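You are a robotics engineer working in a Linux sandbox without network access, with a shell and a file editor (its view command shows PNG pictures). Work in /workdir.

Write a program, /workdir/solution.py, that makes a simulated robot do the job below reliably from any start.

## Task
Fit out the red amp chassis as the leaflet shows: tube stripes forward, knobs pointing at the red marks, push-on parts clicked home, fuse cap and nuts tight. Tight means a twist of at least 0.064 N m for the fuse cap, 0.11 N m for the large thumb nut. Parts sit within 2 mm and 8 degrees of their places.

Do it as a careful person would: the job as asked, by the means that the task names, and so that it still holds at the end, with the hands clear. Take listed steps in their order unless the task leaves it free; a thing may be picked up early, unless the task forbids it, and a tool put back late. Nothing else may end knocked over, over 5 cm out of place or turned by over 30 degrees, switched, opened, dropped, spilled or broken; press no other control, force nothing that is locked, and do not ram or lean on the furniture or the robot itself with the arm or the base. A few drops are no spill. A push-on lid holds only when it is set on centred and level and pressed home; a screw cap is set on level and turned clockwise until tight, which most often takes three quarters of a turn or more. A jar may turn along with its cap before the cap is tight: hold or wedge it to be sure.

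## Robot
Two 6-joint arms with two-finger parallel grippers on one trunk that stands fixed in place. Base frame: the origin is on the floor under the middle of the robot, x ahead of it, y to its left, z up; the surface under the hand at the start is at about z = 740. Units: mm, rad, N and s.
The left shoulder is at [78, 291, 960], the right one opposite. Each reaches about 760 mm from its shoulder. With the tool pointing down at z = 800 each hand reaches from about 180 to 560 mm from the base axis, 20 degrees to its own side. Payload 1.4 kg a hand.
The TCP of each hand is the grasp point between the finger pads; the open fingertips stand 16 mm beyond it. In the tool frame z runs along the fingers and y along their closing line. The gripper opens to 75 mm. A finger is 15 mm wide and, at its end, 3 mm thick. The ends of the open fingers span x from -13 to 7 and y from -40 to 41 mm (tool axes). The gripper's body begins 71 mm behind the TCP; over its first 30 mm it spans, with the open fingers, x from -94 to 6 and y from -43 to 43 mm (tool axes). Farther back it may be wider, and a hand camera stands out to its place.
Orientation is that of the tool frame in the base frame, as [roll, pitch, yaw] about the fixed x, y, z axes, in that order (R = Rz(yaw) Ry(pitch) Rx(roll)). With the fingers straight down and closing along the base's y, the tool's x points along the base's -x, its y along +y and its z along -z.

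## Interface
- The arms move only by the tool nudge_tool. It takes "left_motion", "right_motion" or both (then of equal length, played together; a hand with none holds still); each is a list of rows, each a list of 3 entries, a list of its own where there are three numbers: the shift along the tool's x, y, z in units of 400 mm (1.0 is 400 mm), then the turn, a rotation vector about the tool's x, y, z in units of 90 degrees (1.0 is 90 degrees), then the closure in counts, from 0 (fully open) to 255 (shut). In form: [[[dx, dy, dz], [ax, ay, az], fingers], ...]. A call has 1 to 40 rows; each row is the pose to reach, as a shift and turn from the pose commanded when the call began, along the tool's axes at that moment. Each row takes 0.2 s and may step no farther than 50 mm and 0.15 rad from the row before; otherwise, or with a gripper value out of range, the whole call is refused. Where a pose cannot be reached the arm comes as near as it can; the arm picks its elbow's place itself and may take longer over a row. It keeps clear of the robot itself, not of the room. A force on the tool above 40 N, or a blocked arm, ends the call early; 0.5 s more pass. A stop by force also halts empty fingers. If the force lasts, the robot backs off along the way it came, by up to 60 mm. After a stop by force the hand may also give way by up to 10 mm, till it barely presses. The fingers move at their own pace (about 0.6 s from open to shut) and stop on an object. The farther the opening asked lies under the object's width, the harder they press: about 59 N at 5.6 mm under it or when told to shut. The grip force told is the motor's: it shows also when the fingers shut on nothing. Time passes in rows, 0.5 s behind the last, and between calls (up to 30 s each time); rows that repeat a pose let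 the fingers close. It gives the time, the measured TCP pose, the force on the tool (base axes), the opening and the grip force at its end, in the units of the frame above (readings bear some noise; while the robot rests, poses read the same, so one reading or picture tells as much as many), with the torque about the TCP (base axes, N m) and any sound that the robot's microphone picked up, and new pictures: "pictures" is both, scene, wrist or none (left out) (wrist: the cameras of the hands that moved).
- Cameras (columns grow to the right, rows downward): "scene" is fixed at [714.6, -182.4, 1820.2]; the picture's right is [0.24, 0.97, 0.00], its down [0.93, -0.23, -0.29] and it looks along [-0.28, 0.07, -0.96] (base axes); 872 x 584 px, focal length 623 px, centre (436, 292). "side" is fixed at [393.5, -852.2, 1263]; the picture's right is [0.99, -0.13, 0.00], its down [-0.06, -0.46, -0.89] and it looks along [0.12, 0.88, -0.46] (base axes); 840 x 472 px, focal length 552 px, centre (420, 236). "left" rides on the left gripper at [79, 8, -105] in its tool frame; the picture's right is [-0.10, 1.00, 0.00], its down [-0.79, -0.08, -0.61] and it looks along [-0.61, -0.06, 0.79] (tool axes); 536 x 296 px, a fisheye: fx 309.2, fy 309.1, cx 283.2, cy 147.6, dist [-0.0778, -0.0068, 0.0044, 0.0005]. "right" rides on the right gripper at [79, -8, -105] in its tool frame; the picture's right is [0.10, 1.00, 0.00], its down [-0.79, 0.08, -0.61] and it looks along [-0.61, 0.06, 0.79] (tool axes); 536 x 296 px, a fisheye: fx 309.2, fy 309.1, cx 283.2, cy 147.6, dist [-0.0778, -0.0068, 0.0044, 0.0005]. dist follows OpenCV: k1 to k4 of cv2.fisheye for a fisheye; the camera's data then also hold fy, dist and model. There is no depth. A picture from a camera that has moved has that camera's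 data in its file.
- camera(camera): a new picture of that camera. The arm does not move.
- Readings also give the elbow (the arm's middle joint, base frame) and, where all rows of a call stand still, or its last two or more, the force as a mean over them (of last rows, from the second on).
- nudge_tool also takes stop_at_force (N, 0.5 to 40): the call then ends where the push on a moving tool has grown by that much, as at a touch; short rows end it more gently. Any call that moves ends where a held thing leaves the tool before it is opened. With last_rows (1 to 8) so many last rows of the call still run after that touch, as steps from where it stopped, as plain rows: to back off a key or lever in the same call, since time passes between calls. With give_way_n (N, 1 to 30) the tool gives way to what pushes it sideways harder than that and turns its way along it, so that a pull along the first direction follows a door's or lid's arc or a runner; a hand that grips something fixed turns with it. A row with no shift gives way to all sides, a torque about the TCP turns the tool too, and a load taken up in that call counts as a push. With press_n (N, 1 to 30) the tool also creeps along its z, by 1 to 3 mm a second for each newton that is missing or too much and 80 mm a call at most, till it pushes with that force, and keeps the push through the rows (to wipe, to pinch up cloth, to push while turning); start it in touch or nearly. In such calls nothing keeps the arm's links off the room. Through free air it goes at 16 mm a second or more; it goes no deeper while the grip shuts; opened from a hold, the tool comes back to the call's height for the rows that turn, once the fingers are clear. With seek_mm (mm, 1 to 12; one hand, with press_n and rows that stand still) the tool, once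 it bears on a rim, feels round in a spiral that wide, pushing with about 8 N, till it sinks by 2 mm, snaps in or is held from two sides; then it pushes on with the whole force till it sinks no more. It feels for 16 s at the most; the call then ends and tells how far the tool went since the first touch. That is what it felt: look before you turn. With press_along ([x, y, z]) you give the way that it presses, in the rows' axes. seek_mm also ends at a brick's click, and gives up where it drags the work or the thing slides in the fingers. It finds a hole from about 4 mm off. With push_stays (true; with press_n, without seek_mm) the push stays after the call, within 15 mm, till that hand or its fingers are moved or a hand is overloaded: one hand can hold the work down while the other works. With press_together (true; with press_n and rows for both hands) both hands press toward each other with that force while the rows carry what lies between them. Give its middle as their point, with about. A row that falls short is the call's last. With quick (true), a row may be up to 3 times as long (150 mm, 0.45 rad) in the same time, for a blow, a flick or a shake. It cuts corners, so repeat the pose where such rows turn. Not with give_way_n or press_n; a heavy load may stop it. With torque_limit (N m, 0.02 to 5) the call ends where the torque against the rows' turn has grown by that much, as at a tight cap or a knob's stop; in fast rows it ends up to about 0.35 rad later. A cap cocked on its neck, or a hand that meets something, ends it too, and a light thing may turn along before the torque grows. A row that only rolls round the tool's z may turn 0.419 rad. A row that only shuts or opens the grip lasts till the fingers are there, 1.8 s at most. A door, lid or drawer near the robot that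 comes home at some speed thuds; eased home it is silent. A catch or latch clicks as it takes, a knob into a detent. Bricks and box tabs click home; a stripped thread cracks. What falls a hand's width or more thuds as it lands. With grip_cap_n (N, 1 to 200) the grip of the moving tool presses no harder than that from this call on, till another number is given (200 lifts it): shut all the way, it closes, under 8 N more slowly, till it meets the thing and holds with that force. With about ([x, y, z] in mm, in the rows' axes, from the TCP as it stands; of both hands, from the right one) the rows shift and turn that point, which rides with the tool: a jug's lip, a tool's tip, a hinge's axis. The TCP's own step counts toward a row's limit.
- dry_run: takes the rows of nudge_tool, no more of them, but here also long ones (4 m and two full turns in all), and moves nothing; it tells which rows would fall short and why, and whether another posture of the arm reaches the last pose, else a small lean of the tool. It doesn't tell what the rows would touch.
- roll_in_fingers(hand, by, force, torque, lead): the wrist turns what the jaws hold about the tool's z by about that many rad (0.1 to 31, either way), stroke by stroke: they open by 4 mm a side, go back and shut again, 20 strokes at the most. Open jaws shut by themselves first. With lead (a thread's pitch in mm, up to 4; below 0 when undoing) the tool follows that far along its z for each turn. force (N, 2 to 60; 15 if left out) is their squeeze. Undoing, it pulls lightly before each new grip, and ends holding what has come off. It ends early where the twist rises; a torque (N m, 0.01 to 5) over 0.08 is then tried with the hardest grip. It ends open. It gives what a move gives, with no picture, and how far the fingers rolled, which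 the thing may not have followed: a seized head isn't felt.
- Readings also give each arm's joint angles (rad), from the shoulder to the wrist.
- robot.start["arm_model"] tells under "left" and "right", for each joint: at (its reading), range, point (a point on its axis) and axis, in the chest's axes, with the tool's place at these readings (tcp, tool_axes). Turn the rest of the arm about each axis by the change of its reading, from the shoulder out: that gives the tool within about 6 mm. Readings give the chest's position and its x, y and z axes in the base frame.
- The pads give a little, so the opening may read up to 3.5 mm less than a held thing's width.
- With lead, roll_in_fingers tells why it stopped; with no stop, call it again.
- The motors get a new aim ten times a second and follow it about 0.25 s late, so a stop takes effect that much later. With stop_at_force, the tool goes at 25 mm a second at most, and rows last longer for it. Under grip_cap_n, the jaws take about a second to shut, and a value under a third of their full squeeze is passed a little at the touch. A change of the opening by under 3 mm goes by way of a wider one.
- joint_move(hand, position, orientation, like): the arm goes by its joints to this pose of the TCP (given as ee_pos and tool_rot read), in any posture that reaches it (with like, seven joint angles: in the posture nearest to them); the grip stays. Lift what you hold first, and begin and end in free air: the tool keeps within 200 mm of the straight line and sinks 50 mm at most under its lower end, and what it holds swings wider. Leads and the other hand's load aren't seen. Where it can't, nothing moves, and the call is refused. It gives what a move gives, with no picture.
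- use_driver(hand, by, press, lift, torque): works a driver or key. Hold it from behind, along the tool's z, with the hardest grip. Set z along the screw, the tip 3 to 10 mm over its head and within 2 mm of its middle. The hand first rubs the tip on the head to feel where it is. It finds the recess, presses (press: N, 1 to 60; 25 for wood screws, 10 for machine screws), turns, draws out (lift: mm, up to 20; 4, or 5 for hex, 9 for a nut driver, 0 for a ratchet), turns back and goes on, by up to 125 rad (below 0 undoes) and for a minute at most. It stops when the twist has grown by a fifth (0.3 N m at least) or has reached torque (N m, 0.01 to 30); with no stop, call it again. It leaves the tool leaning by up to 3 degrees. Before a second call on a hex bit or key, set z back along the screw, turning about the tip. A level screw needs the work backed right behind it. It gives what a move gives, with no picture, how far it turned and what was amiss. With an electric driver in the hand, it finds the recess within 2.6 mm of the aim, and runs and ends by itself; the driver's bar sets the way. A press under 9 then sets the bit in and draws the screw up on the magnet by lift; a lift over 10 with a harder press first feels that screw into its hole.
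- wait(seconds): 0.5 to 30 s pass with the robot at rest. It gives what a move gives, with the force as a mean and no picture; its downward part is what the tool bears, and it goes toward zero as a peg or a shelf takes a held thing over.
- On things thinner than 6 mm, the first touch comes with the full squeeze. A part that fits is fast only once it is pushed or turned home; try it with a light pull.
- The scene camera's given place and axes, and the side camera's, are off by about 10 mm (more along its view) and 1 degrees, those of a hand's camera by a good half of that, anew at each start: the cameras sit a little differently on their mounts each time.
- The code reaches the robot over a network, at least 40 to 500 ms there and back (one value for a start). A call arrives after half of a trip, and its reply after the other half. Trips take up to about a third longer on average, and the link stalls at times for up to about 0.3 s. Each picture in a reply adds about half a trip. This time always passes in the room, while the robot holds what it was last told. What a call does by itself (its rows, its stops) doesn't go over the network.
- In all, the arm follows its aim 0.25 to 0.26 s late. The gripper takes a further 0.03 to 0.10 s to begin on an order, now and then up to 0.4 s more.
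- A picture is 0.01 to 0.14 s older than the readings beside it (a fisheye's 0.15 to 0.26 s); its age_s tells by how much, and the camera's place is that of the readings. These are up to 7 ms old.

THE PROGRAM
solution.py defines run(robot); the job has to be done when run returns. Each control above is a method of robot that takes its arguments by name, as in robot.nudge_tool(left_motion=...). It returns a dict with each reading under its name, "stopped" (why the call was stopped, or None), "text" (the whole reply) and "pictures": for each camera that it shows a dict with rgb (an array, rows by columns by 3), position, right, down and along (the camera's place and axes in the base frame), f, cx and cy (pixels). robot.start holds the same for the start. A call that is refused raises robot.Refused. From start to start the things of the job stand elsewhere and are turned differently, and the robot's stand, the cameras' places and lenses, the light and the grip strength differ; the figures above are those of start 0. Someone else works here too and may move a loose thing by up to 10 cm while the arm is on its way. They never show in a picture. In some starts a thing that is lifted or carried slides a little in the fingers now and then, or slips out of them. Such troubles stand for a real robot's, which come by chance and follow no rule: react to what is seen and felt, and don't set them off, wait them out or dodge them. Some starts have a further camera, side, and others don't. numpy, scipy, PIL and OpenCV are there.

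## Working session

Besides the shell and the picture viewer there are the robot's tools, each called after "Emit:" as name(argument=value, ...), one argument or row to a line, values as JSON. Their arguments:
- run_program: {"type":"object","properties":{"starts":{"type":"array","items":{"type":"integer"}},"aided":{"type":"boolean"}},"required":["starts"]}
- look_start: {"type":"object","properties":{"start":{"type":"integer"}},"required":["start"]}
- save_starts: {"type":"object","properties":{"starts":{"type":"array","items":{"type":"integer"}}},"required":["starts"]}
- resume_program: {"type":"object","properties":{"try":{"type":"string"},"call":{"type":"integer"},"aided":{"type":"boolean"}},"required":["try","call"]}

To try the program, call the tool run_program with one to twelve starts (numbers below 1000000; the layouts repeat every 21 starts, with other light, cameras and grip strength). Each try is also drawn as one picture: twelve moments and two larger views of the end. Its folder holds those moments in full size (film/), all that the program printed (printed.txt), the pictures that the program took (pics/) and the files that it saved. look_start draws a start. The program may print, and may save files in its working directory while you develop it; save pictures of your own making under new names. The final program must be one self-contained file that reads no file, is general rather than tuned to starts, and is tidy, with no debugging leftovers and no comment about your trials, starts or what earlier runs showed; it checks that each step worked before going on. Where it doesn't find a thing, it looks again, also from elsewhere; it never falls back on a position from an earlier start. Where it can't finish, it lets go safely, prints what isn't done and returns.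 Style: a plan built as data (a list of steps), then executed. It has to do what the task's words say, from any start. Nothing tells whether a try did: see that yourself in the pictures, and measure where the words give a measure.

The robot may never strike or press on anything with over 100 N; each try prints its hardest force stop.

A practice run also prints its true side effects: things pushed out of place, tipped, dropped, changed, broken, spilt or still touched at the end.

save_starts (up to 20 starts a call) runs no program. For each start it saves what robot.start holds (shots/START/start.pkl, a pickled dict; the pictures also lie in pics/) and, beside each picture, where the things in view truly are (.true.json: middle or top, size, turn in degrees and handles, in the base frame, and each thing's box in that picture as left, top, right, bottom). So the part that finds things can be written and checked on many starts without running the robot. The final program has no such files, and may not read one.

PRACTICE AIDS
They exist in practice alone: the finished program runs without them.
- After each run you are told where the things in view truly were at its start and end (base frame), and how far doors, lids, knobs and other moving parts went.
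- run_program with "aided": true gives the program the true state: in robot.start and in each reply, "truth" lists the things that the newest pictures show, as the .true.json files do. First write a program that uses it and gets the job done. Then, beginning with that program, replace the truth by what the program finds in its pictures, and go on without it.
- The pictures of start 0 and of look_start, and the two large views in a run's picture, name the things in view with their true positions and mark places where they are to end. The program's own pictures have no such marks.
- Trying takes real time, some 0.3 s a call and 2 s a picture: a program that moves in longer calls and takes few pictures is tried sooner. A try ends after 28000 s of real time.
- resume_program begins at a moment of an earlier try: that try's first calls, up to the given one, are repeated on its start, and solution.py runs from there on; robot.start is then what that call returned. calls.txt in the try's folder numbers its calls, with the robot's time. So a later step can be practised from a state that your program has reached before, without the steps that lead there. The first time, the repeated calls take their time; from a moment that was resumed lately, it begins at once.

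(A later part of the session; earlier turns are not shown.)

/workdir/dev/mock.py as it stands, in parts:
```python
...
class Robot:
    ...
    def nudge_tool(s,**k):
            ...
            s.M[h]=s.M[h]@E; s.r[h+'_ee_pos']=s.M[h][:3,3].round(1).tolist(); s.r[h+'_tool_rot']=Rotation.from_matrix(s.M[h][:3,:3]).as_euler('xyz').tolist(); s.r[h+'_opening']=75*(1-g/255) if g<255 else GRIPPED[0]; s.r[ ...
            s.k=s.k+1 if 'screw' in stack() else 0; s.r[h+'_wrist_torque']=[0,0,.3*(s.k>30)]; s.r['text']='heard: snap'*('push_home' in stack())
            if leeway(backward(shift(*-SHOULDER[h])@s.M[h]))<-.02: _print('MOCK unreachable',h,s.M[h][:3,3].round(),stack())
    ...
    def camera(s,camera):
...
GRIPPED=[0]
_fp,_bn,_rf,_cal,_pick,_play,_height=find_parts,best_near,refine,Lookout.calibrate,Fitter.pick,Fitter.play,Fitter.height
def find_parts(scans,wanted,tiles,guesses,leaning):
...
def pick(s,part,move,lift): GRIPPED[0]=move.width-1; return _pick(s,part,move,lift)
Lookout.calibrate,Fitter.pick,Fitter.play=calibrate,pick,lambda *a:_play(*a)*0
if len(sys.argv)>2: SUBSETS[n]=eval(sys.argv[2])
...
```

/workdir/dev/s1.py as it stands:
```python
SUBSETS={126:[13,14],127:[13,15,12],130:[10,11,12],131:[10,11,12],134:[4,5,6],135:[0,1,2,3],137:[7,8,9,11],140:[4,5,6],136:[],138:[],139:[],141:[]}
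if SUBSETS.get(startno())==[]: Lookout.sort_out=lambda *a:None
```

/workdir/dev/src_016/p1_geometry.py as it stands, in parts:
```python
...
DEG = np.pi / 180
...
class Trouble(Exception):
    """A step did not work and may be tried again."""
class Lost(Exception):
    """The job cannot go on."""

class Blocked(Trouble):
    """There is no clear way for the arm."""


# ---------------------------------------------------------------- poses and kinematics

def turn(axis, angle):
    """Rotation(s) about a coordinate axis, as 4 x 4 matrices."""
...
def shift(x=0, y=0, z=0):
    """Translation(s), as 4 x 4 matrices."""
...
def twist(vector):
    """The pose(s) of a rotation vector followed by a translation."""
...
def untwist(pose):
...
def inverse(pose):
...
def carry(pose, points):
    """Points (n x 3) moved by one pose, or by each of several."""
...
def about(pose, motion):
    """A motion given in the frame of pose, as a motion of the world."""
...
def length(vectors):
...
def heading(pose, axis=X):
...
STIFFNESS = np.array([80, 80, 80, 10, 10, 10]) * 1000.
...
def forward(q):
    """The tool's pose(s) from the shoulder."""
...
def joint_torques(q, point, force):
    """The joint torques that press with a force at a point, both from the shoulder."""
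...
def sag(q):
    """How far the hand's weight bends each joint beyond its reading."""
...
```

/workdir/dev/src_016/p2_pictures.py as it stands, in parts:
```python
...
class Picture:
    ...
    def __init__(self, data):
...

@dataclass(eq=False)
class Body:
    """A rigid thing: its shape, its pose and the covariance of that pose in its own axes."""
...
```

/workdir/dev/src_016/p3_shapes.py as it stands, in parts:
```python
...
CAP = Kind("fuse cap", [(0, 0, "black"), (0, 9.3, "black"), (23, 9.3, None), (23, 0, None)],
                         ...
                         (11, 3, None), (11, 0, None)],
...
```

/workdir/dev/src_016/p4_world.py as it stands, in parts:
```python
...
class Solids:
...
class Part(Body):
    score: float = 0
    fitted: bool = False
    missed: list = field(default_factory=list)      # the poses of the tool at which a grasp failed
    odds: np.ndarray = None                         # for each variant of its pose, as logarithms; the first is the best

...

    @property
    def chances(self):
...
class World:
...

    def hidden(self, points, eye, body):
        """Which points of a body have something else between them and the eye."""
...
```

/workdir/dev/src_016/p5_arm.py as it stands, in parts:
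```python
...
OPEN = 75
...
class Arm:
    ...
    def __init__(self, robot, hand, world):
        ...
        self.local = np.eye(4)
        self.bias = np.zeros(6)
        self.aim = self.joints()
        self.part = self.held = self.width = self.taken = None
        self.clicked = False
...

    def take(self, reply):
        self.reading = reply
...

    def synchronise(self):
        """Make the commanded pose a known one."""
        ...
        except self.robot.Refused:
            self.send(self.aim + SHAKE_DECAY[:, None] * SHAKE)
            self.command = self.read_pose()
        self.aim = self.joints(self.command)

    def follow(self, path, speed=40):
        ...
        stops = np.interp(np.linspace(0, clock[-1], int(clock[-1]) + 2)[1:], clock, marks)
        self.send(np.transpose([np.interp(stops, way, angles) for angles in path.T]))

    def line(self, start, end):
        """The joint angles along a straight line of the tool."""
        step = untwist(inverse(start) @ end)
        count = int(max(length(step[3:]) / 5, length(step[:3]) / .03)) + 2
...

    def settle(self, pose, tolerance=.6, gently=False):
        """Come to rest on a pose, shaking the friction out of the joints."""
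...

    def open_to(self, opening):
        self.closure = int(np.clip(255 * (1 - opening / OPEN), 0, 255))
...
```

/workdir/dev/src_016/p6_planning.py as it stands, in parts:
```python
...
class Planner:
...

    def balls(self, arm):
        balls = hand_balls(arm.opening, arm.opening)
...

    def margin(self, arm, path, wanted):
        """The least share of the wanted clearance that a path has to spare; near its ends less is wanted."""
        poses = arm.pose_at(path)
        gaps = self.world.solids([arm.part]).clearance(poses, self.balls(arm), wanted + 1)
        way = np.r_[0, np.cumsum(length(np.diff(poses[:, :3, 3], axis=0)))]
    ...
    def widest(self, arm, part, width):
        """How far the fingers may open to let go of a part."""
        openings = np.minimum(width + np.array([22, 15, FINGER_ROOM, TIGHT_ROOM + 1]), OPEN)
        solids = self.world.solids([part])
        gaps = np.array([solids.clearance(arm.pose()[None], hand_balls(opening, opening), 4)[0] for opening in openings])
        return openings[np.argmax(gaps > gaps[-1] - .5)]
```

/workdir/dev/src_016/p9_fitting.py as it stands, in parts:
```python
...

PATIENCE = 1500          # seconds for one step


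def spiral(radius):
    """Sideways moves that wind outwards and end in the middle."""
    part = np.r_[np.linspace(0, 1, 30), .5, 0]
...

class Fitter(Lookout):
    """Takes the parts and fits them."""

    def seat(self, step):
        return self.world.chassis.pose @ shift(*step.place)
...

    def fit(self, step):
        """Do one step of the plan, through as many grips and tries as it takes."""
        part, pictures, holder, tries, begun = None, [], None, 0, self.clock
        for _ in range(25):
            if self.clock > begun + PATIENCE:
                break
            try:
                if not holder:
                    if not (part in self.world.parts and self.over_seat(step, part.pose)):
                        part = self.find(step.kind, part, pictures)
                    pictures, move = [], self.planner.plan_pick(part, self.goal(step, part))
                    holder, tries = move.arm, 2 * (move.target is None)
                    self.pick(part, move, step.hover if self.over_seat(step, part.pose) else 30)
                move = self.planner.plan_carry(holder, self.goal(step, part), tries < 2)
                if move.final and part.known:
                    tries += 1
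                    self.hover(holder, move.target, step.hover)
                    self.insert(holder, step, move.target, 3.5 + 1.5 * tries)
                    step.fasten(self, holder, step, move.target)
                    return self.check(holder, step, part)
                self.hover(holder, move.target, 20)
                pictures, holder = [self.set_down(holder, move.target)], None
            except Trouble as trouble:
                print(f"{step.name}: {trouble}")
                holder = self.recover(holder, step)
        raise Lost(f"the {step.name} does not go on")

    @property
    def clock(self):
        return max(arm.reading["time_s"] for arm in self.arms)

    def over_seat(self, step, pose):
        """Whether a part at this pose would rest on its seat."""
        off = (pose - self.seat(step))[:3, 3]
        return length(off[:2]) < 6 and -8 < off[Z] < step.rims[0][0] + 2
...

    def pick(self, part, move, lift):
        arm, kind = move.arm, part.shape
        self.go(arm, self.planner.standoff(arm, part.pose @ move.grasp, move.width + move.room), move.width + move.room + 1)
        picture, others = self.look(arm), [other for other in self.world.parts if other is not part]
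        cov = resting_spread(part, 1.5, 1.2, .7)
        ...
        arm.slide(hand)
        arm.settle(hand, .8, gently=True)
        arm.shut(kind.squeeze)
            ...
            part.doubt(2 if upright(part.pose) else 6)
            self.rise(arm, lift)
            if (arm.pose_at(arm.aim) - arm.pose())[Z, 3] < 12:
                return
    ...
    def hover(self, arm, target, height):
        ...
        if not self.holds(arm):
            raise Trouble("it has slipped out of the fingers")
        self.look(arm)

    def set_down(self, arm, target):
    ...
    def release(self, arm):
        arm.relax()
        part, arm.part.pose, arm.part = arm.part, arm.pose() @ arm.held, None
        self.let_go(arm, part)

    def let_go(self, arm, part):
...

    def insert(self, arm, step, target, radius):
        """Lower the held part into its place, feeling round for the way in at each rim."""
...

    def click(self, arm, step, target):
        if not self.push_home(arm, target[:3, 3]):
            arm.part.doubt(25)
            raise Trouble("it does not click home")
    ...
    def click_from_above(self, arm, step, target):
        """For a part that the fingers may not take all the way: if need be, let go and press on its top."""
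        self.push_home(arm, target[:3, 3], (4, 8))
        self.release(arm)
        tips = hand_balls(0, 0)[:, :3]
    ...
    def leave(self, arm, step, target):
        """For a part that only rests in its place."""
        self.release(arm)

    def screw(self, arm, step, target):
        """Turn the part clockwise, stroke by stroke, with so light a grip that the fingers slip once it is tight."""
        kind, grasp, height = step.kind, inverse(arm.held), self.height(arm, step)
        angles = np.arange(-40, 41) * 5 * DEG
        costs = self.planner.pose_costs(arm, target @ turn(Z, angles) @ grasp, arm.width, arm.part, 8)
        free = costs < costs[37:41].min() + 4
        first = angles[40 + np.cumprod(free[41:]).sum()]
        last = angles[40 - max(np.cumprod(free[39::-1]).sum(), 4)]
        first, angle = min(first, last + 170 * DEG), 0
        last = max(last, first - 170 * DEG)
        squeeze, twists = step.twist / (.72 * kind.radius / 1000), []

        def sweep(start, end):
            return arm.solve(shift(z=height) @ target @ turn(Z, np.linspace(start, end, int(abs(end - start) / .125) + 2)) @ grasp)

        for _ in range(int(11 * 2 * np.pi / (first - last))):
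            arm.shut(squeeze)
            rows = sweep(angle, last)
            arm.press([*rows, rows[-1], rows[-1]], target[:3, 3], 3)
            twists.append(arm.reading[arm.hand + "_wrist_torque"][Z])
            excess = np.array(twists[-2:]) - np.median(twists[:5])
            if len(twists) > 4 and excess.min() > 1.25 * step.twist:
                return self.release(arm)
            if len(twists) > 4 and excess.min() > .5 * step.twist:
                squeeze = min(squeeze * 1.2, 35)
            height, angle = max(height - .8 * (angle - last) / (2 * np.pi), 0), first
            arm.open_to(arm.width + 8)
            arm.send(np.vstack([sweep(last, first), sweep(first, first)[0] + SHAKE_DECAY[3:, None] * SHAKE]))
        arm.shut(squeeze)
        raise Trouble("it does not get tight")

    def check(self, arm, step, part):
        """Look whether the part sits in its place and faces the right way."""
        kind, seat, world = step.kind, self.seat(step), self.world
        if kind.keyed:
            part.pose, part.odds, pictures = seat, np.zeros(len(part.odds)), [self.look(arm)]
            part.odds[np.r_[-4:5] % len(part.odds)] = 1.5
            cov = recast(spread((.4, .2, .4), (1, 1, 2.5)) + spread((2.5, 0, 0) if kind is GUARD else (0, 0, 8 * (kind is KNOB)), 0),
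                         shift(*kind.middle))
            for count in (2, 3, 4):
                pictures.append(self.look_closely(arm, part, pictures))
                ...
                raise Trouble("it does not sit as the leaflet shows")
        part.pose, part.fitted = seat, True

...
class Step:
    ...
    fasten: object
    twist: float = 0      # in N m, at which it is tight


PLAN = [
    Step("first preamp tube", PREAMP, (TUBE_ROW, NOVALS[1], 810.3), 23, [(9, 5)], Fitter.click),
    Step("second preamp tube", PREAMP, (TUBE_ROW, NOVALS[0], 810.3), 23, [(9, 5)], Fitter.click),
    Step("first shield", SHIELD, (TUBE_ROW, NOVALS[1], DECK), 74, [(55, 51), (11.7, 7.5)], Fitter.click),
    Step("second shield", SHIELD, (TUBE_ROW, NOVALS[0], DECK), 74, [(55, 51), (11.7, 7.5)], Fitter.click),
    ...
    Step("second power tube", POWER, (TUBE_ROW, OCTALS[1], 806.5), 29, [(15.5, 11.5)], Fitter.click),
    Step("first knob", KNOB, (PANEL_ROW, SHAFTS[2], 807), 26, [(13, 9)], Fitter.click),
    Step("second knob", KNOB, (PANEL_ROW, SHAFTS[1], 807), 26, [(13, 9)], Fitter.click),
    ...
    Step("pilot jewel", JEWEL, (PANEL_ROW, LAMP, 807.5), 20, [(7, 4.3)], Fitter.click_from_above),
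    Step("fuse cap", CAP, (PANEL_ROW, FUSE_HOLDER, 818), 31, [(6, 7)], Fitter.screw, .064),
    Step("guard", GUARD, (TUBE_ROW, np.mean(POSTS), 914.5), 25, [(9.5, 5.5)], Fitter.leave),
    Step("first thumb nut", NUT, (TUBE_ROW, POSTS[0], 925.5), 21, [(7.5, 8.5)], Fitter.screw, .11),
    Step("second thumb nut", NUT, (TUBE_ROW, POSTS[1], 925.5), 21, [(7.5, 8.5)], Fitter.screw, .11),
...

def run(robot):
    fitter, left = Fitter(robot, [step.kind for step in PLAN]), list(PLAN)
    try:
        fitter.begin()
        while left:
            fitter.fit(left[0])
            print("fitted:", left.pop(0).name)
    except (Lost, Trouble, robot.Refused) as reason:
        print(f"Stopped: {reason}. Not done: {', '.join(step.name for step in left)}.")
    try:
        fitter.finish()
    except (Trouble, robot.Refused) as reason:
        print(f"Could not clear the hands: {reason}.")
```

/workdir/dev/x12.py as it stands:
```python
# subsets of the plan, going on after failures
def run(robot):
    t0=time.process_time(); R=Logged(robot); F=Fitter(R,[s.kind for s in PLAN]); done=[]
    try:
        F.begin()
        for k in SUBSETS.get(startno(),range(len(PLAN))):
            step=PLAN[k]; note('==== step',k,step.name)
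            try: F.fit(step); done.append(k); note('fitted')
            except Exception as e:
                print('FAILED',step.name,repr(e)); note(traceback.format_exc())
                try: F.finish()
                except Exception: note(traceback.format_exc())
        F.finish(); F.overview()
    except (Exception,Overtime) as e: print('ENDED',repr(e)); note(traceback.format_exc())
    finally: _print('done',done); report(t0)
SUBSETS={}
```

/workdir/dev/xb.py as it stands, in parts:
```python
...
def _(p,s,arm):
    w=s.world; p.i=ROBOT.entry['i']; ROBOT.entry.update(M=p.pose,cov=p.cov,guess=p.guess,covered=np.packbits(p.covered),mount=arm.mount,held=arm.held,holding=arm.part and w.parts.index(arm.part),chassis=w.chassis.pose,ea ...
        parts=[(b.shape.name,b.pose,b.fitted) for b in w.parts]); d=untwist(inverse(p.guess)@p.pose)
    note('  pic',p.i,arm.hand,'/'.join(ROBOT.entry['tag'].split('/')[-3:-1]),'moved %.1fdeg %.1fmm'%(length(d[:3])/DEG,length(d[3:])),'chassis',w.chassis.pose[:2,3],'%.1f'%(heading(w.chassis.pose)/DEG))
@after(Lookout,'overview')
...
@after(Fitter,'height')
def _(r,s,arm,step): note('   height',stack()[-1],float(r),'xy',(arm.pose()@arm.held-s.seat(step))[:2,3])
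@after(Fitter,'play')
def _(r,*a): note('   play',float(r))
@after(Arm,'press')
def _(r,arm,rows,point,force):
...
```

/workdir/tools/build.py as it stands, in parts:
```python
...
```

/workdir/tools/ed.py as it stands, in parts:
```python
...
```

```bash
cd /workdir && cat > /tmp/e1.py <<'EOF'
from ed import *
sub('p1','''class Blocked(Trouble):
    """There is no clear way for the arm."""
''','''class Blocked(Trouble):
    """There is no clear way for the arm."""


class Tight(Trouble):
    """A turn has met the twist at which it was to stop."""
''')
# ---- world
sub('p4','''    fitted: bool = False
''','''    fitted: object = None                           # the step of the plan that it fulfils
    latched: bool = False
''')
sub('p4','''    def hidden(self, points, eye, body):''','''    def loosen(self, points):
        """Take the clicked-in part that is nearest to some points to have come loose."""
        latched = [part for part in self.parts if part.latched]
        if latched:
            part = min(latched, key=lambda part: Solids([part]).distance(points).min())
            part.latched, part.fitted = False, None

    def hidden(self, points, eye, body):''')
# ---- arm
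sub('p5','''        self.bias = np.zeros(6)
        self.aim = self.joints()
        self.part''','''        self.bias, self.friction, self.drag = np.zeros((3, 6))
        self.aim = self.joints()
        self.part''')
between('p5','    def take(self, reply):','    def synchronise(self):','''    def balls(self):
        balls = hand_balls(self.opening, self.opening)
        return np.vstack([balls, part_balls(self.part.shape, self.held)]) if self.part else balls

    def take(self, reply):
        before, self.reading = self.pose(), reply
        for sound in re.findall("snap|click|pop", "".join(re.findall("heard:.*", reply["text"]))):
            self.clicked = sound != "pop"
            if self.part and (self.clicked or self.part.latched):
                self.part.latched = self.clicked
            elif not self.clicked:
                self.world.loosen(np.vstack(carry(np.array([before, self.pose()]), self.balls()[:, :3])))
        if reply["stopped"]:
            self.command, self.aim = self.read_pose(), self.joints()
            self.bias, self.drag = np.zeros((2, 6))
            raise (Tight if "torque" in reply["stopped"] else Trouble)(reply["stopped"])

    def send(self, rows, push=0, lead=True, **options):
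        """Go through rows of joint angles, 0.2 s each, leading them by the joints' friction; push is added to press with."""
        rows, drags, poses = np.reshape(rows, (-1, 6)), [], [self.command]
        for step in np.diff([self.aim, *rows], axis=0):
            self.drag = np.clip(self.drag + step / (.06 * DEG), -1, 1) * lead
            drags.append(self.drag * self.friction)
        for pose in forward(rows + drags + push + self.bias - self.offsets(rows)):
            step = untwist(inverse(poses[-1]) @ pose)
            count = int(max(length(step[:3]) / .145, length(step[3:]) / 48)) + 1
            poses += list(poses[-1] @ twist(np.linspace(0, step, count + 1)[1:-1])) + [pose]
        for first in range(1, len(poses), 40):
            batch = np.array(poses[first:first + 40])
            motion = [[(step[3:] / 400).tolist(), (step[:3] / (90 * DEG)).tolist(), self.closure]
                      for step in untwist(inverse(self.command) @ batch)]
            self.command, self.aim = batch[-1], rows[-1]
            self.take(self.robot.nudge_tool(**{self.hand + "_motion": motion}, pictures="none", **options))

    def shake(self, q):
        """Go to joint angles by ever smaller swings, which leave the joints in the middle of their friction and play."""
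        self.send(q + SHAKE_DECAY[:, None] * SHAKE, lead=False)

    def gauge(self):
        """Rock the joints, in free air, to feel their friction and their sag."""
        q, misses = self.aim, []
        for swings in (-.7, .7, .7), (-.7, -.7):
            self.send(q + np.outer(swings, SHAKE), lead=False)
            misses.append(self.aim - self.joints())
        self.friction = .9 * np.clip((misses[0] - misses[1]) / 2 * np.sign(SHAKE), 0, DEG)
        self.bias = self.bias + np.clip(np.mean(misses, 0), -3 * DEG, 3 * DEG)
        self.shake(q)

''')
sub('p5','''            self.send(self.aim + SHAKE_DECAY[:, None] * SHAKE)
            self.command = self.read_pose()
        self.aim = self.joints(self.command)''','''            self.shake(self.joints())
            self.command = self.read_pose()
        self.aim = self.joints(self.command)
        self.bias, self.drag = np.zeros((2, 6))''')
sub('p5','''for angles in path.T]))
''','''for angles in path.T]))
        if np.abs(self.aim - self.joints()).max() > 12 * DEG:
            self.synchronise()
            raise Trouble("the arm is not where it was sent")
''')
between('p5','    def settle(self','    def open_to','''    def settle(self, pose, tolerance=.6):
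        """Come to rest on a pose."""
        q = self.solve(pose)
        for _ in range(3):
            self.shake(q)
            miss = untwist(inverse(self.pose()) @ pose)
            if length(miss[3:]) < tolerance and length(miss[:3]) < .5 * DEG:
                break
            self.bias = self.bias + np.clip(.85 * (q - self.joints()), -DEG, DEG)
        if length(miss[3:]) > 5:
            raise Trouble("the hand is held off its place")

    def press(self, rows, point, force):
        """Go through rows of joint angles while pressing down at a point."""
        root, rows = inverse(self.local @ self.root()), np.array(rows)
        self.send(rows, joint_torques(rows, carry(root, [point])[0], root[:3, :3] @ (0, 0, -force)) / STIFFNESS)

    def relax(self):
        """Stop pushing on whatever the hand touches."""
        self.send(self.joints(), lead=False)

''')
# ---- planner
between('p6','    def balls(self, arm):','    def margin(','''    def stroke(self, arm, target):
        """Between which angles the held part can be turned at its target."""
        angles = np.arange(-40, 41) * 5 * DEG
        costs = self.pose_costs(arm, target @ turn(Z, angles) @ inverse(arm.held), arm.width, arm.part, 8)
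        free = costs < costs[37:41].min() + 4
        first, last = angles[40 + np.cumprod(free[41:]).sum()], angles[40 - max(np.cumprod(free[39::-1]).sum(), 4)]
        first = min(first, max(last + 170 * DEG, 0))
        return first, max(last, first - 170 * DEG)

''')
sub('p6','self.balls(arm)','arm.balls()')
sub('p6','''        openings = np.minimum(width + np.array([22, 15, FINGER_ROOM, TIGHT_ROOM + 1]), OPEN)
        solids = self.world.solids([part])
        gaps = np.array([solids.clearance(arm.pose()[None], hand_balls(opening, opening), 4)[0] for opening in openings])
        return openings[np.argmax(gaps > gaps[-1] - .5)]''','''        openings = np.minimum(width + np.array([7, 9, 11, 13, 16, 19, 22]), OPEN)
        poses = shift(z=np.array([0, 10, 20])) @ arm.pose()
        gaps = [self.world.solids([part, self.world.floor]).clearance(poses, hand_balls(opening, opening), 12).min() for opening in openings]
        return openings[np.minimum((openings - width) / 2 - 1.5, np.array(gaps) + max(3 - gaps[0], 0)).argmax()]''')
# ---- fitter
between('p9','PATIENCE = ','class Fitter','''PATIENCE = 1500          # seconds for one step
PROBES = 1.05 * np.sqrt(np.arange(26))[:, None] * turn(Z, np.arange(26) * 137.5 * DEG)[:, :2, X]


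''')
sub('p9','''    def seat(self, step):''','''    def __init__(self, robot, plan):
        super().__init__(robot, [step.kind for step in plan])
        self.plan = plan

    def undone(self):
        return [step for step in self.plan if all(part.fitted is not step for part in self.world.parts)]

    def behind(self, step):
        """Whether the part of an earlier step has come loose."""
        return any(other in self.undone() for other in self.plan[:self.plan.index(step)])

    def seat(self, step):''')
between('p9','    def fit(self, step):','    @property','''    def fit(self, step):
        """Do one step of the plan, through as many grips and tries as it takes, unless an earlier one comes undone."""
        part = next((part for part in self.world.parts if part.shape is step.kind and self.over_seat(step, part.pose)), None)
        pictures, holder, tries, begun = [], None, 0, self.clock
        for _ in range(25):
            if self.clock > begun + PATIENCE:
                break
            try:
                if not holder:
                    if self.behind(step):
                        return
                    if not (part in self.world.parts and self.over_seat(step, part.pose)):
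                        part = self.find(step.kind, part, pictures)
                    pictures, move = [], self.planner.plan_pick(part, self.goal(step, part))
                    holder, tries = move.arm, 2 * (move.target is None)
                    self.pick(part, move, step)
                move = self.planner.plan_carry(holder, self.goal(step, part), tries < 2 and not self.behind(step))
                if move.final and part.known:
                    tries += 1
                    self.hover(holder, move.target, step.hover)
                    target = self.insert(holder, step, move.target)
                    part.fitted = step
                    step.fasten(self, holder, step, target)
                    return self.check(holder, step, part)
                self.hover(holder, move.target, 20)
                pictures, holder = [self.set_down(holder, move.target)], None
            except Trouble as trouble:
                print(f"{step.name}: {trouble}")
                if part:
                    part.fitted = None
                holder = self.recover(holder, step)
        raise Lost(f"the {step.name} does not go on")

''')
sub('p9','''    def pick(self, part, move, lift):
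        arm, kind = move.arm, part.shape
        self.go(arm, self.planner.standoff(arm, part.pose @ move.grasp, move.width + move.room), move.width + move.room + 1)
''','''    def pick(self, part, move, step):
        arm, kind, seated = move.arm, part.shape, self.over_seat(step, part.pose)
        self.go(arm, self.planner.standoff(arm, part.pose @ move.grasp, move.width + move.room), move.width + move.room + 1)
        arm.gauge()
''')
sub('p9','arm.settle(hand, .8, gently=True)','arm.settle(hand, .8)')
sub('p9','''            self.rise(arm, lift)
            if (arm''','''            part.latched = seated
            self.rise(arm, step.hover if seated else 30)
            part.latched = False
            if (arm''')
sub('p9','''            raise Trouble("it has slipped out of the fingers")
        self.look(arm)''','''            raise Trouble("it has slipped out of the fingers")
        arm.gauge()
        self.look(arm)''')
between('p9','    def insert(self','    def click(self','''    def insert(self, arm, step, target):
        """Lower the held part into its place, finding the way in at each rim. Gives the target as it was felt."""
        grasp, arm.clicked = inverse(arm.held), False
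        arm.slide(shift(z=step.rims[0][0] + 4) @ target @ grasp)
        for _ in range(2):
            arm.settle(shift(z=step.rims[0][0] + 4) @ target @ grasp)
            self.look(arm)
            if length((arm.pose() @ arm.held - target)[:2, 3]) < .8:
                break
        for rim, inside in step.rims:
            target = self.probe(arm, step, target, rim, inside)
        return target

    def probe(self, arm, step, target, rim, inside):
        """Dip the held part at places ever farther from its target, till it sinks past a rim."""
        grasp, rests = inverse(arm.held), []
        arm.slide(shift(z=rim + 4) @ target @ grasp, speed=6)
        for before, place in zip(np.vstack([PROBES[:1], PROBES]), PROBES):
            level = np.median(rests) if rests else rim
            arm.send(arm.solve(np.array([shift(*xy, level + up) @ target @ grasp for xy, up in (
                (before, 3), (before, 3), (place, 3), (place, 3), (place, .5), (place, -3), (place, -7), (place, -7))])))
            rests.append(self.height(arm, step))
            if self.behind(step):
                raise Trouble("a part that was fitted has come loose")
            if arm.clicked or rests[-1] < inside or (len(rests) > 2 and rests[-1] < level - 3):
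                return shift(*place) @ target
        if step.kind.hole and rim > step.kind.middle[Z]:
            arm.part.odds = arm.part.odds - (3, 0)
        raise Trouble("it does not find its way in")

    def push_home(self, arm, step, target, forces=(4, 8, 14, 20, 25)):
        """Press ever harder till something clicks."""
        for force in forces:
            if not (arm.clicked or self.behind(step)):
                arm.press([arm.aim] * 2, target[:3, 3], force)
        arm.send(arm.aim)
        return arm.clicked and not self.behind(step)

''')
sub('p9','''        if not self.push_home(arm, target[:3, 3]):
            arm.part.doubt(25)''','''        arm.slide(shift(z=-2) @ target @ inverse(arm.held), speed=3)
        if not self.push_home(arm, step, target):
            arm.part.doubt(25)''')
sub('p9','''        self.push_home(arm, target[:3, 3], (4, 8))
        self.release(arm)''','''        part = arm.part
        self.push_home(arm, step, target, (4, 8))
        self.release(arm)''')
sub('p9','''            self.push_home(arm, target[:3, 3])
            arm.slide''','''            part.latched = self.push_home(arm, step, target)
            arm.slide''')
sub('p9','''        """For a part that only rests in its place."""
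        self.release(arm)''','''        """For a part that only rests in its place."""
        arm.slide(shift(z=max(step.rims[0][0] - 15, -3)) @ target @ inverse(arm.held), speed=3)
        self.release(arm)''')
between('p9','    def screw(self','    def check(self','''    def screw(self, arm, step, target):
        """Start the part on its thread and turn it clockwise, stroke by stroke, till it stands up to the twist."""
        part, grasp, height = arm.part, inverse(arm.held), self.height(arm, step)
        first, last = self.planner.stroke(arm, target)

        def sweep(end, up=0):
            middle = (first + last) / 2
            start = middle + heading(turn(Z, -middle) @ inverse(target) @ arm.pose_at(arm.aim) @ inverse(grasp))
            angles = np.linspace(start, end, int(abs(end - start) / .125) + 2)
            return arm.solve(shift(z=height + up) @ target @ turn(Z, angles) @ grasp)

        arm.press(sweep(last), target[:3, 3], 3)
        arm.send(sweep(last))
        height = self.height(arm, step)
        arm.slide(shift(z=10) @ arm.pose_at(arm.aim), speed=3)
        if self.height(arm, step) > height + 4:
            raise Trouble("the thread does not take")
        arm.send(sweep(last))
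        arm.part, part.pose, stops = None, shift(z=height) @ target, 0
        for _ in range(int(step.turns * 2 * np.pi / (first - last))):
            try:
                arm.open_to(arm.width + 9)
                arm.send(sweep(first))
                arm.shut(STROKE_SQUEEZE)
                height = max(height - .65 * (first - last) / (2 * np.pi), 0)
                arm.send(sweep(last), torque_limit=1.6 * step.twist)
                stops = 0
            except Tight:
                stops += 1
            except Trouble as trouble:
                print(f"{step.name}: {trouble}")
            if stops == 3:
                break
        arm.relax()
        self.let_go(arm, part)
        if stops < 3:
            part.fitted = None
            raise Lost(f"the {step.name} does not get tight")

''')
sub('p9','''PROBES =''','''STROKE_SQUEEZE = 40
PROBES =''')
sub('p9','''        part.pose, part.fitted = seat, True''','''        part.pose = seat''')
sub('p9','''@dataclass
class Step:''','''@dataclass(eq=False)
class Step:''')
sub('p9','''    twist: float = 0      # in N m, at which it is tight
''','''    twist: float = 0      # in N m, at which it is tight
    turns: float = 0      # within which it must be tight
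''')
sub('p9','Fitter.screw, .064)','Fitter.screw, .064, 8)')
sub('p9','Fitter.screw, .11)','Fitter.screw, .11, 16)',0)
between('p9','def run(robot):',None,'''def run(robot):
    fitter = Fitter(robot, PLAN)
    try:
        fitter.begin()
        for _ in range(2 * len(PLAN)):
            for step in fitter.undone()[:1]:
                fitter.fit(step)
    except (Lost, Trouble, robot.Refused) as reason:
        print(f"Stopped: {reason}.")
    try:
        fitter.finish()
    except (Trouble, robot.Refused) as reason:
        print(f"Could not clear the hands: {reason}.")
    print("Not done:", ", ".join(step.name for step in fitter.undone()) or "nothing")
''')
sub('p9','[(9, 5)]','[(9, 4.5)]',0)
sub('p9','(11.7, 7.5)','(11.7, 6.5)',0)
sub('p9','[(13, 9)]','[(13, 8)]',0)
EOF
PYTHONPATH=tools python3 /tmp/e1.py && grep -n "rims\|fitted" src/p*.py | cut -c1-170
```

```text
src/p1_geometry.py:5:fitted, the axes of the chassis. Units are mm, rad and N.
src/p3_shapes.py:117:    rims: list                # z and radius of the circles that show as edges
src/p3_shapes.py:158:        for z, r in self.rims:
src/p4_world.py:96:    fitted: object = None                           # the step of the plan that it fulfils
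src/p4_world.py:170:            part.latched, part.fitted = False, None
src/p8_looking.py:52:        """A picture of the scene camera, fitted to the board and the chassis."""
src/p8_looking.py:127:        solids = self.world.solids([self.world.floor, *(part for part in self.world.parts if not part.fitted)])
src/p8_looking.py:163:        former = [part for part in world.parts if not part.fitted and length(tiles[:, :2] - part.middle[:2]).min() < TILE * .7]
src/p8_looking.py:193:        """A picture from the hand's camera, whose pose is fitted to the board and the chassis."""
src/p8_looking.py:252:        near = [other for other in world.parts if length(other.middle - centre) < 45 and not other.fitted and other.shape is not DISH]
src/p8_looking.py:278:            parts = [part for part in self.world.parts if part.shape is kind and not part.fitted]
src/p9_fitting.py:16:        return [step for step in self.plan if all(part.fitted is not step for part in self.world.parts)]
src/p9_fitting.py:54:                    part.fitted = step
src/p9_fitting.py:62:                    part.fitted = None
src/p9_fitting.py:73:        return length(off[:2]) < 6 and -8 < off[Z] < step.rims[0][0] + 2
src/p9_fitting.py:166:        arm.slide(shift(z=step.rims[0][0] + 4) @ target @ grasp)
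src/p9_fitting.py:168:            arm.settle(shift(z=step.rims[0][0] + 4) @ target @ grasp)
src/p9_fitting.py:172:        for rim, inside in step.rims:
src/p9_fitting.py:186:                raise Trouble("a part that was fitted has come loose")
src/p9_fitting.py:230:        arm.slide(shift(z=max(step.rims[0][0] - 15, -3)) @ target @ inverse(arm.held), speed=3)
src/p9_fitting.py:269:            part.fitted = None
src/p9_fitting.py:313:    rims: list            # the heights at which it has to find its way in, each with the one under which it is in
```

```bash
cd /workdir && cat > /tmp/e2.py <<'EOF'
from ed import *
between('p9','        arm.press(sweep(last), target[:3, 3], 3)','        arm.send(sweep(last))\n        arm.part, part.pose','''        for aside in np.diff(PROBES[::3], axis=0):
            arm.press(sweep(last), target[:3, 3], 3)
            arm.send(sweep(last))
            height = self.height(arm, step)
            arm.slide(shift(z=10) @ arm.pose_at(arm.aim), speed=3)
            if self.height(arm, step) < height + 4:
                break
            target = shift(*aside) @ target
            arm.send(sweep(first, 10))
            arm.slide(shift(z=-12) @ arm.pose_at(arm.aim), speed=3)
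        else:
            raise Trouble("the thread does not take")
''')
EOF
PYTHONPATH=tools python3 /tmp/e2.py
python3 - <<'EOF'
import re
s=open('/workdir/dev/xb.py').read()
s=s.replace("""@after(Fitter,'play')
def _(r,*a): note('   play',float(r))
""","""@after(Arm,'gauge')
def _(r,arm): note('   gauge',arm.hand,'friction',np.array2string(arm.friction/.9/DEG,precision=2),'bias',np.array2string(arm.bias/DEG,precision=2),'miss',(arm.pose_at(arm.aim)-arm.pose())[:3,3])
@after(Arm,'slide')
def _(r,arm,*a,**k): note('   slid',stack()[-1],(arm.pose_at(arm.aim)-arm.pose())[:3,3])
""")
s=s.replace("""def _(r,s,arm,step): note('   height',stack()[-1],float(r),'xy',(arm.pose()@arm.held-s.seat(step))[:2,3])""","""def _(r,s,arm,step): note('   height',stack()[-1],float(r),'xy',(arm.pose()@arm.held-s.seat(step))[:2,3],'aim',(arm.pose_at(arm.aim)@arm.held-s.seat(step))[:3,3])""")
s=s.replace("""parts=[(b.shape.name,b.pose,b.fitted) for b in w.parts]); d=untwist(inverse(p.guess)@p.pose)""","""parts=[(b.shape.name,b.pose,bool(b.fitted)) for b in w.parts]); d=untwist(inverse(p.guess)@p.pose); shifted=(arm.pose()-getattr(arm,'was',arm.pose()))[:3,3]""")
s=s.replace("""'chassis',w.chassis.pose[:2,3],'%.1f'%(heading(w.chassis.pose)/DEG))""","""'hand',shifted,'chassis',w.chassis.pose[:2,3],'%.1f'%(heading(w.chassis.pose)/DEG))
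_picture=Arm.picture
def picture(arm): arm.was=arm.pose(); return _picture(arm)
Arm.picture=picture""")
open('/workdir/dev/xb.py','w').write(s)
open('/workdir/dev/x12.py','w').write('''# subsets of the plan, going on after failures
def run(robot):
    t0=time.process_time(); R=Logged(robot); F=Fitter(R,PLAN); F.plan=[PLAN[k] for k in SUBSETS.get(startno(),range(len(PLAN)))]; failed=[]
    try:
        F.begin()
        for _ in range(2*len(F.plan)):
          for step in F.undone()[:1]:
            note('==== step',PLAN.index(step),step.name)
            try: F.fit(step); note('fitted')
            except Exception as e:
                print('FAILED',step.name,repr(e)); note(traceback.format_exc()); F.plan.remove(step); failed.append(step)
                try: F.finish()
                except Exception: note(traceback.format_exc())
        F.finish(); F.overview()
    except (Exception,Overtime) as e: print('ENDED',repr(e)); note(traceback.format_exc())
    finally: _print('not done',[PLAN.index(s) for s in failed+F.undone()]); report(t0)
SUBSETS={}
''')
open('/workdir/dev/x14.py','w').write('''# experiments: backlash, capture range, screw truth
_hover=Fitter.hover; TESTED=set()
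def hover(s,arm,target,height):
    _hover(s,arm,target,height)
    if arm.hand in TESTED or height==20: return
    TESTED.add(arm.hand); q=arm.aim.copy(); learn=arm.learn; arm.learn=lambda p:None; local=arm.local; ref=arm.pose_at(q)
    def shot(tag):
        arm.local=local; read=arm.pose(); s.look(arm); seen=arm.pose(); d=untwist(seen@inverse(read))
        note('BACKLASH',tag,'miss',np.array2string((q-arm.joints())/DEG,precision=2),'read-aim',(read-ref)[:3,3],'seen-read',(seen-read)[:3,3],'rot',np.array2string(d[:3]/DEG,precision=2))
    for way in (1,-1):
        arm.send([q+way*SHAKE*k for k in (1,1,.6,.3,.1,0,0)]); shot('from%+d'%way)
        arm.send([q,q],lead=False); shot('loose%+d'%way)
        arm.shake(q); shot('shaken%+d'%way)
    arm.learn=learn
Fitter.hover=hover
_probe=Fitter.probe
def probe(s,arm,step,target,rim,inside):
    found=_probe(s,arm,step,target,rim,inside); grasp=inverse(arm.held); h0=_height(s,arm,step); at=[np.zeros(2)]
    note('FOUND',step.name,rim,(found-target)[:2,3],'h %.1f'%h0)
    if arm.clicked: return found
    def peck(place):
        place=np.array(place,float); before=at[0]; at[0]=place
        arm.send(arm.solve(np.array([shift(*xy,rim+up)@found@grasp for xy,up in ((before,0),(before,4),(before,4),(place,4),(place,4),(place,.5),(place,-3),(place,-7),(place,-7))])))
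        return _height(s,arm,step)
    limits=[]
    for axis in (0,1):
        for way in (1,-1):
            hs=[]
            for r in np.arange(1,7)*.8:
                place=np.zeros(2); place[axis]=way*r
                if axis: place[0]=np.mean(limits[:2])
                hs.append(peck(place))
                if hs[-1]>h0+2.2 or arm.clicked or s.behind(step): break
            limits.append(way*(r-.4)); note('SCAN','xy'[axis],way,np.array(hs))
            if arm.clicked: return found
            if s.behind(step): raise Trouble('popped in scan')
    centre=np.array([np.mean(limits[:2]),np.mean(limits[2:])])
    peck(centre+(0,1.5)); h=peck(centre); note('CAPTURE',step.name,rim,'width',np.array([limits[0]-limits[1],limits[2]-limits[3]]),'centre',centre+(found-target)[:2,3],'h %.1f'%h)
    return shift(*centre)@found if h<h0+2.2 or peck((0,0))>99 else found
def _height(s,arm,step):
    hull=step.kind.hull; return carry(arm.pose()@arm.held,hull[hull[:,Z]==0])[:,Z].max()-step.place[Z]
Fitter.probe=probe
def truly(arm,tag):
    R=ROBOT; T=arm.reading[arm.hand+'_wrist_torque'][Z]; R.camera(camera=arm.hand); here=arm.pose()[:3,3]
    near=[t for t in R.truth if kind_of(t['name']) in(NUT,CAP) and length(np.array(t['centre'])-R.c-here)<40]
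    note('TRUE',tag,'T %.3f'%T,'hand yaw %.0f z %.1f'%(heading(arm.pose(),Y)/DEG,here[Z]),[(t['centre'][2],t['yaw']) for t in near])
_open=Arm.open_to
def open_to(arm,opening):
    if stack()[-1]=='screw': truly(arm,'stroke')
    _open(arm,opening)
Arm.open_to=open_to
_let_go=Fitter.let_go
def let_go(s,arm,part):
    if stack()[-1]=='screw':
        truly(arm,'end'); arm.open_to(arm.width+9); start=arm.pose_at(arm.aim)
        def at(a): return arm.solve(about(shift(*part.pose[:3,3]),turn(Z,np.asarray(a)*DEG))@start)
        for squeeze,limit,a,b in ((40,.03,0,25),(40,.06,0,25),(40,.1,0,25),(40,.2,25,0),(60,.3,25,0),(60,.5,25,0),(60,1,25,0)):
            arm.send(np.linspace(arm.aim,at(a),6)); arm.shut(squeeze); stop='ran'
            try: arm.send(at(np.linspace(a,b,14)),torque_limit=limit)
            except Trouble as t: stop=str(t)[:20]
            truly(arm,'test %d N limit %.2f %d->%d %s'%(squeeze,limit,a,b,stop)); arm.open_to(arm.width+9)
    _let_go(s,arm,part)
Fitter.let_go=let_go
CAP_S=1500
''')
open('/workdir/dev/s1.py','w').write('''SUBSETS={147:[13,14],148:[13,15],151:[10,11,12],152:[10,11,12],155:[4,5,6],156:[0,1,2,3],157:[0,1,2,3],159:[0,1,2,3],160:[7,8,9],161:[4,5,9]}
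''')
m=open('/workdir/dev/mock.py').read()
m=m.replace("_fp,_bn,_rf,_cal,_pick,_play,_height=find_parts,best_near,refine,Lookout.calibrate,Fitter.pick,Fitter.play,Fitter.height","_fp,_bn,_rf,_cal,_pick=find_parts,best_near,refine,Lookout.calibrate,Fitter.pick")
m=m.replace("Lookout.calibrate,Fitter.pick,Fitter.play=calibrate,pick,lambda *a:_play(*a)*0","""Lookout.calibrate,Fitter.pick=calibrate,pick
_h=Fitter.height
Fitter.height=lambda s,arm,step:_h(s,arm,step) if stack()[-1]!='screw' else 3""")
m=m.replace("s.k=s.k+1 if 'screw' in stack() else 0; s.r[h+'_wrist_torque']=[0,0,.3*(s.k>30)];","s.k=s.k+1 if 'screw' in stack() else 0; s.r['stopped']='the torque grew' if s.k>20 and 'torque_limit' in k else None;")
open('/workdir/dev/mock.py','w').write(m)
EOF
python3 tools/build.py dev/xb.py dev/x12.py dev/x14.py dev/s1.py && (timeout 500 python3 dev/mock.py 156 "[0,2,11]" > /tmp/m1.txt 2>&1 & timeout 500 python3 dev/mock.py 147 "[10,12,13,14]" > /tmp/m2.txt 2>&1; wait; tail -n 12 /tmp/m1.txt /tmp/m2.txt; grep -h -A12 "Traceback" /tmp/m_start156/trace.txt /tmp/m_start147/trace.txt | head -50)
```

```text
==> /tmp/m1.txt <==
pilot jewel: no way to take the jewel
pilot jewel: no way to take the jewel
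pilot jewel: no way to take the jewel
pilot jewel: no way to take the jewel
pilot jewel: no way to take the jewel
pilot jewel: no way to take the jewel
pilot jewel: no way to take the jewel
pilot jewel: no way to take the jewel
pilot jewel: no way to take the jewel
FAILED pilot jewel Lost('the pilot jewel does not go on')
not done [11]
cpu 178 s, 108 pictures, 339 calls, 709 s, 333 MB

==> /tmp/m2.txt <==
not done []
cpu 120 s, 98 pictures, 464 calls, 1006 s, 328 MB
 337  703s Traceback (most recent call last):
  File "/workdir/solution.py", line 2559, in run
    try: F.fit(step); note('fitted')
         ~~~~~^^^^^^
  File "/workdir/solution.py", line 2137, in fit
    raise Lost(f"the {step.name} does not go on")
Lost: the pilot jewel does not go on

 339  709s   pic 107 overview
```

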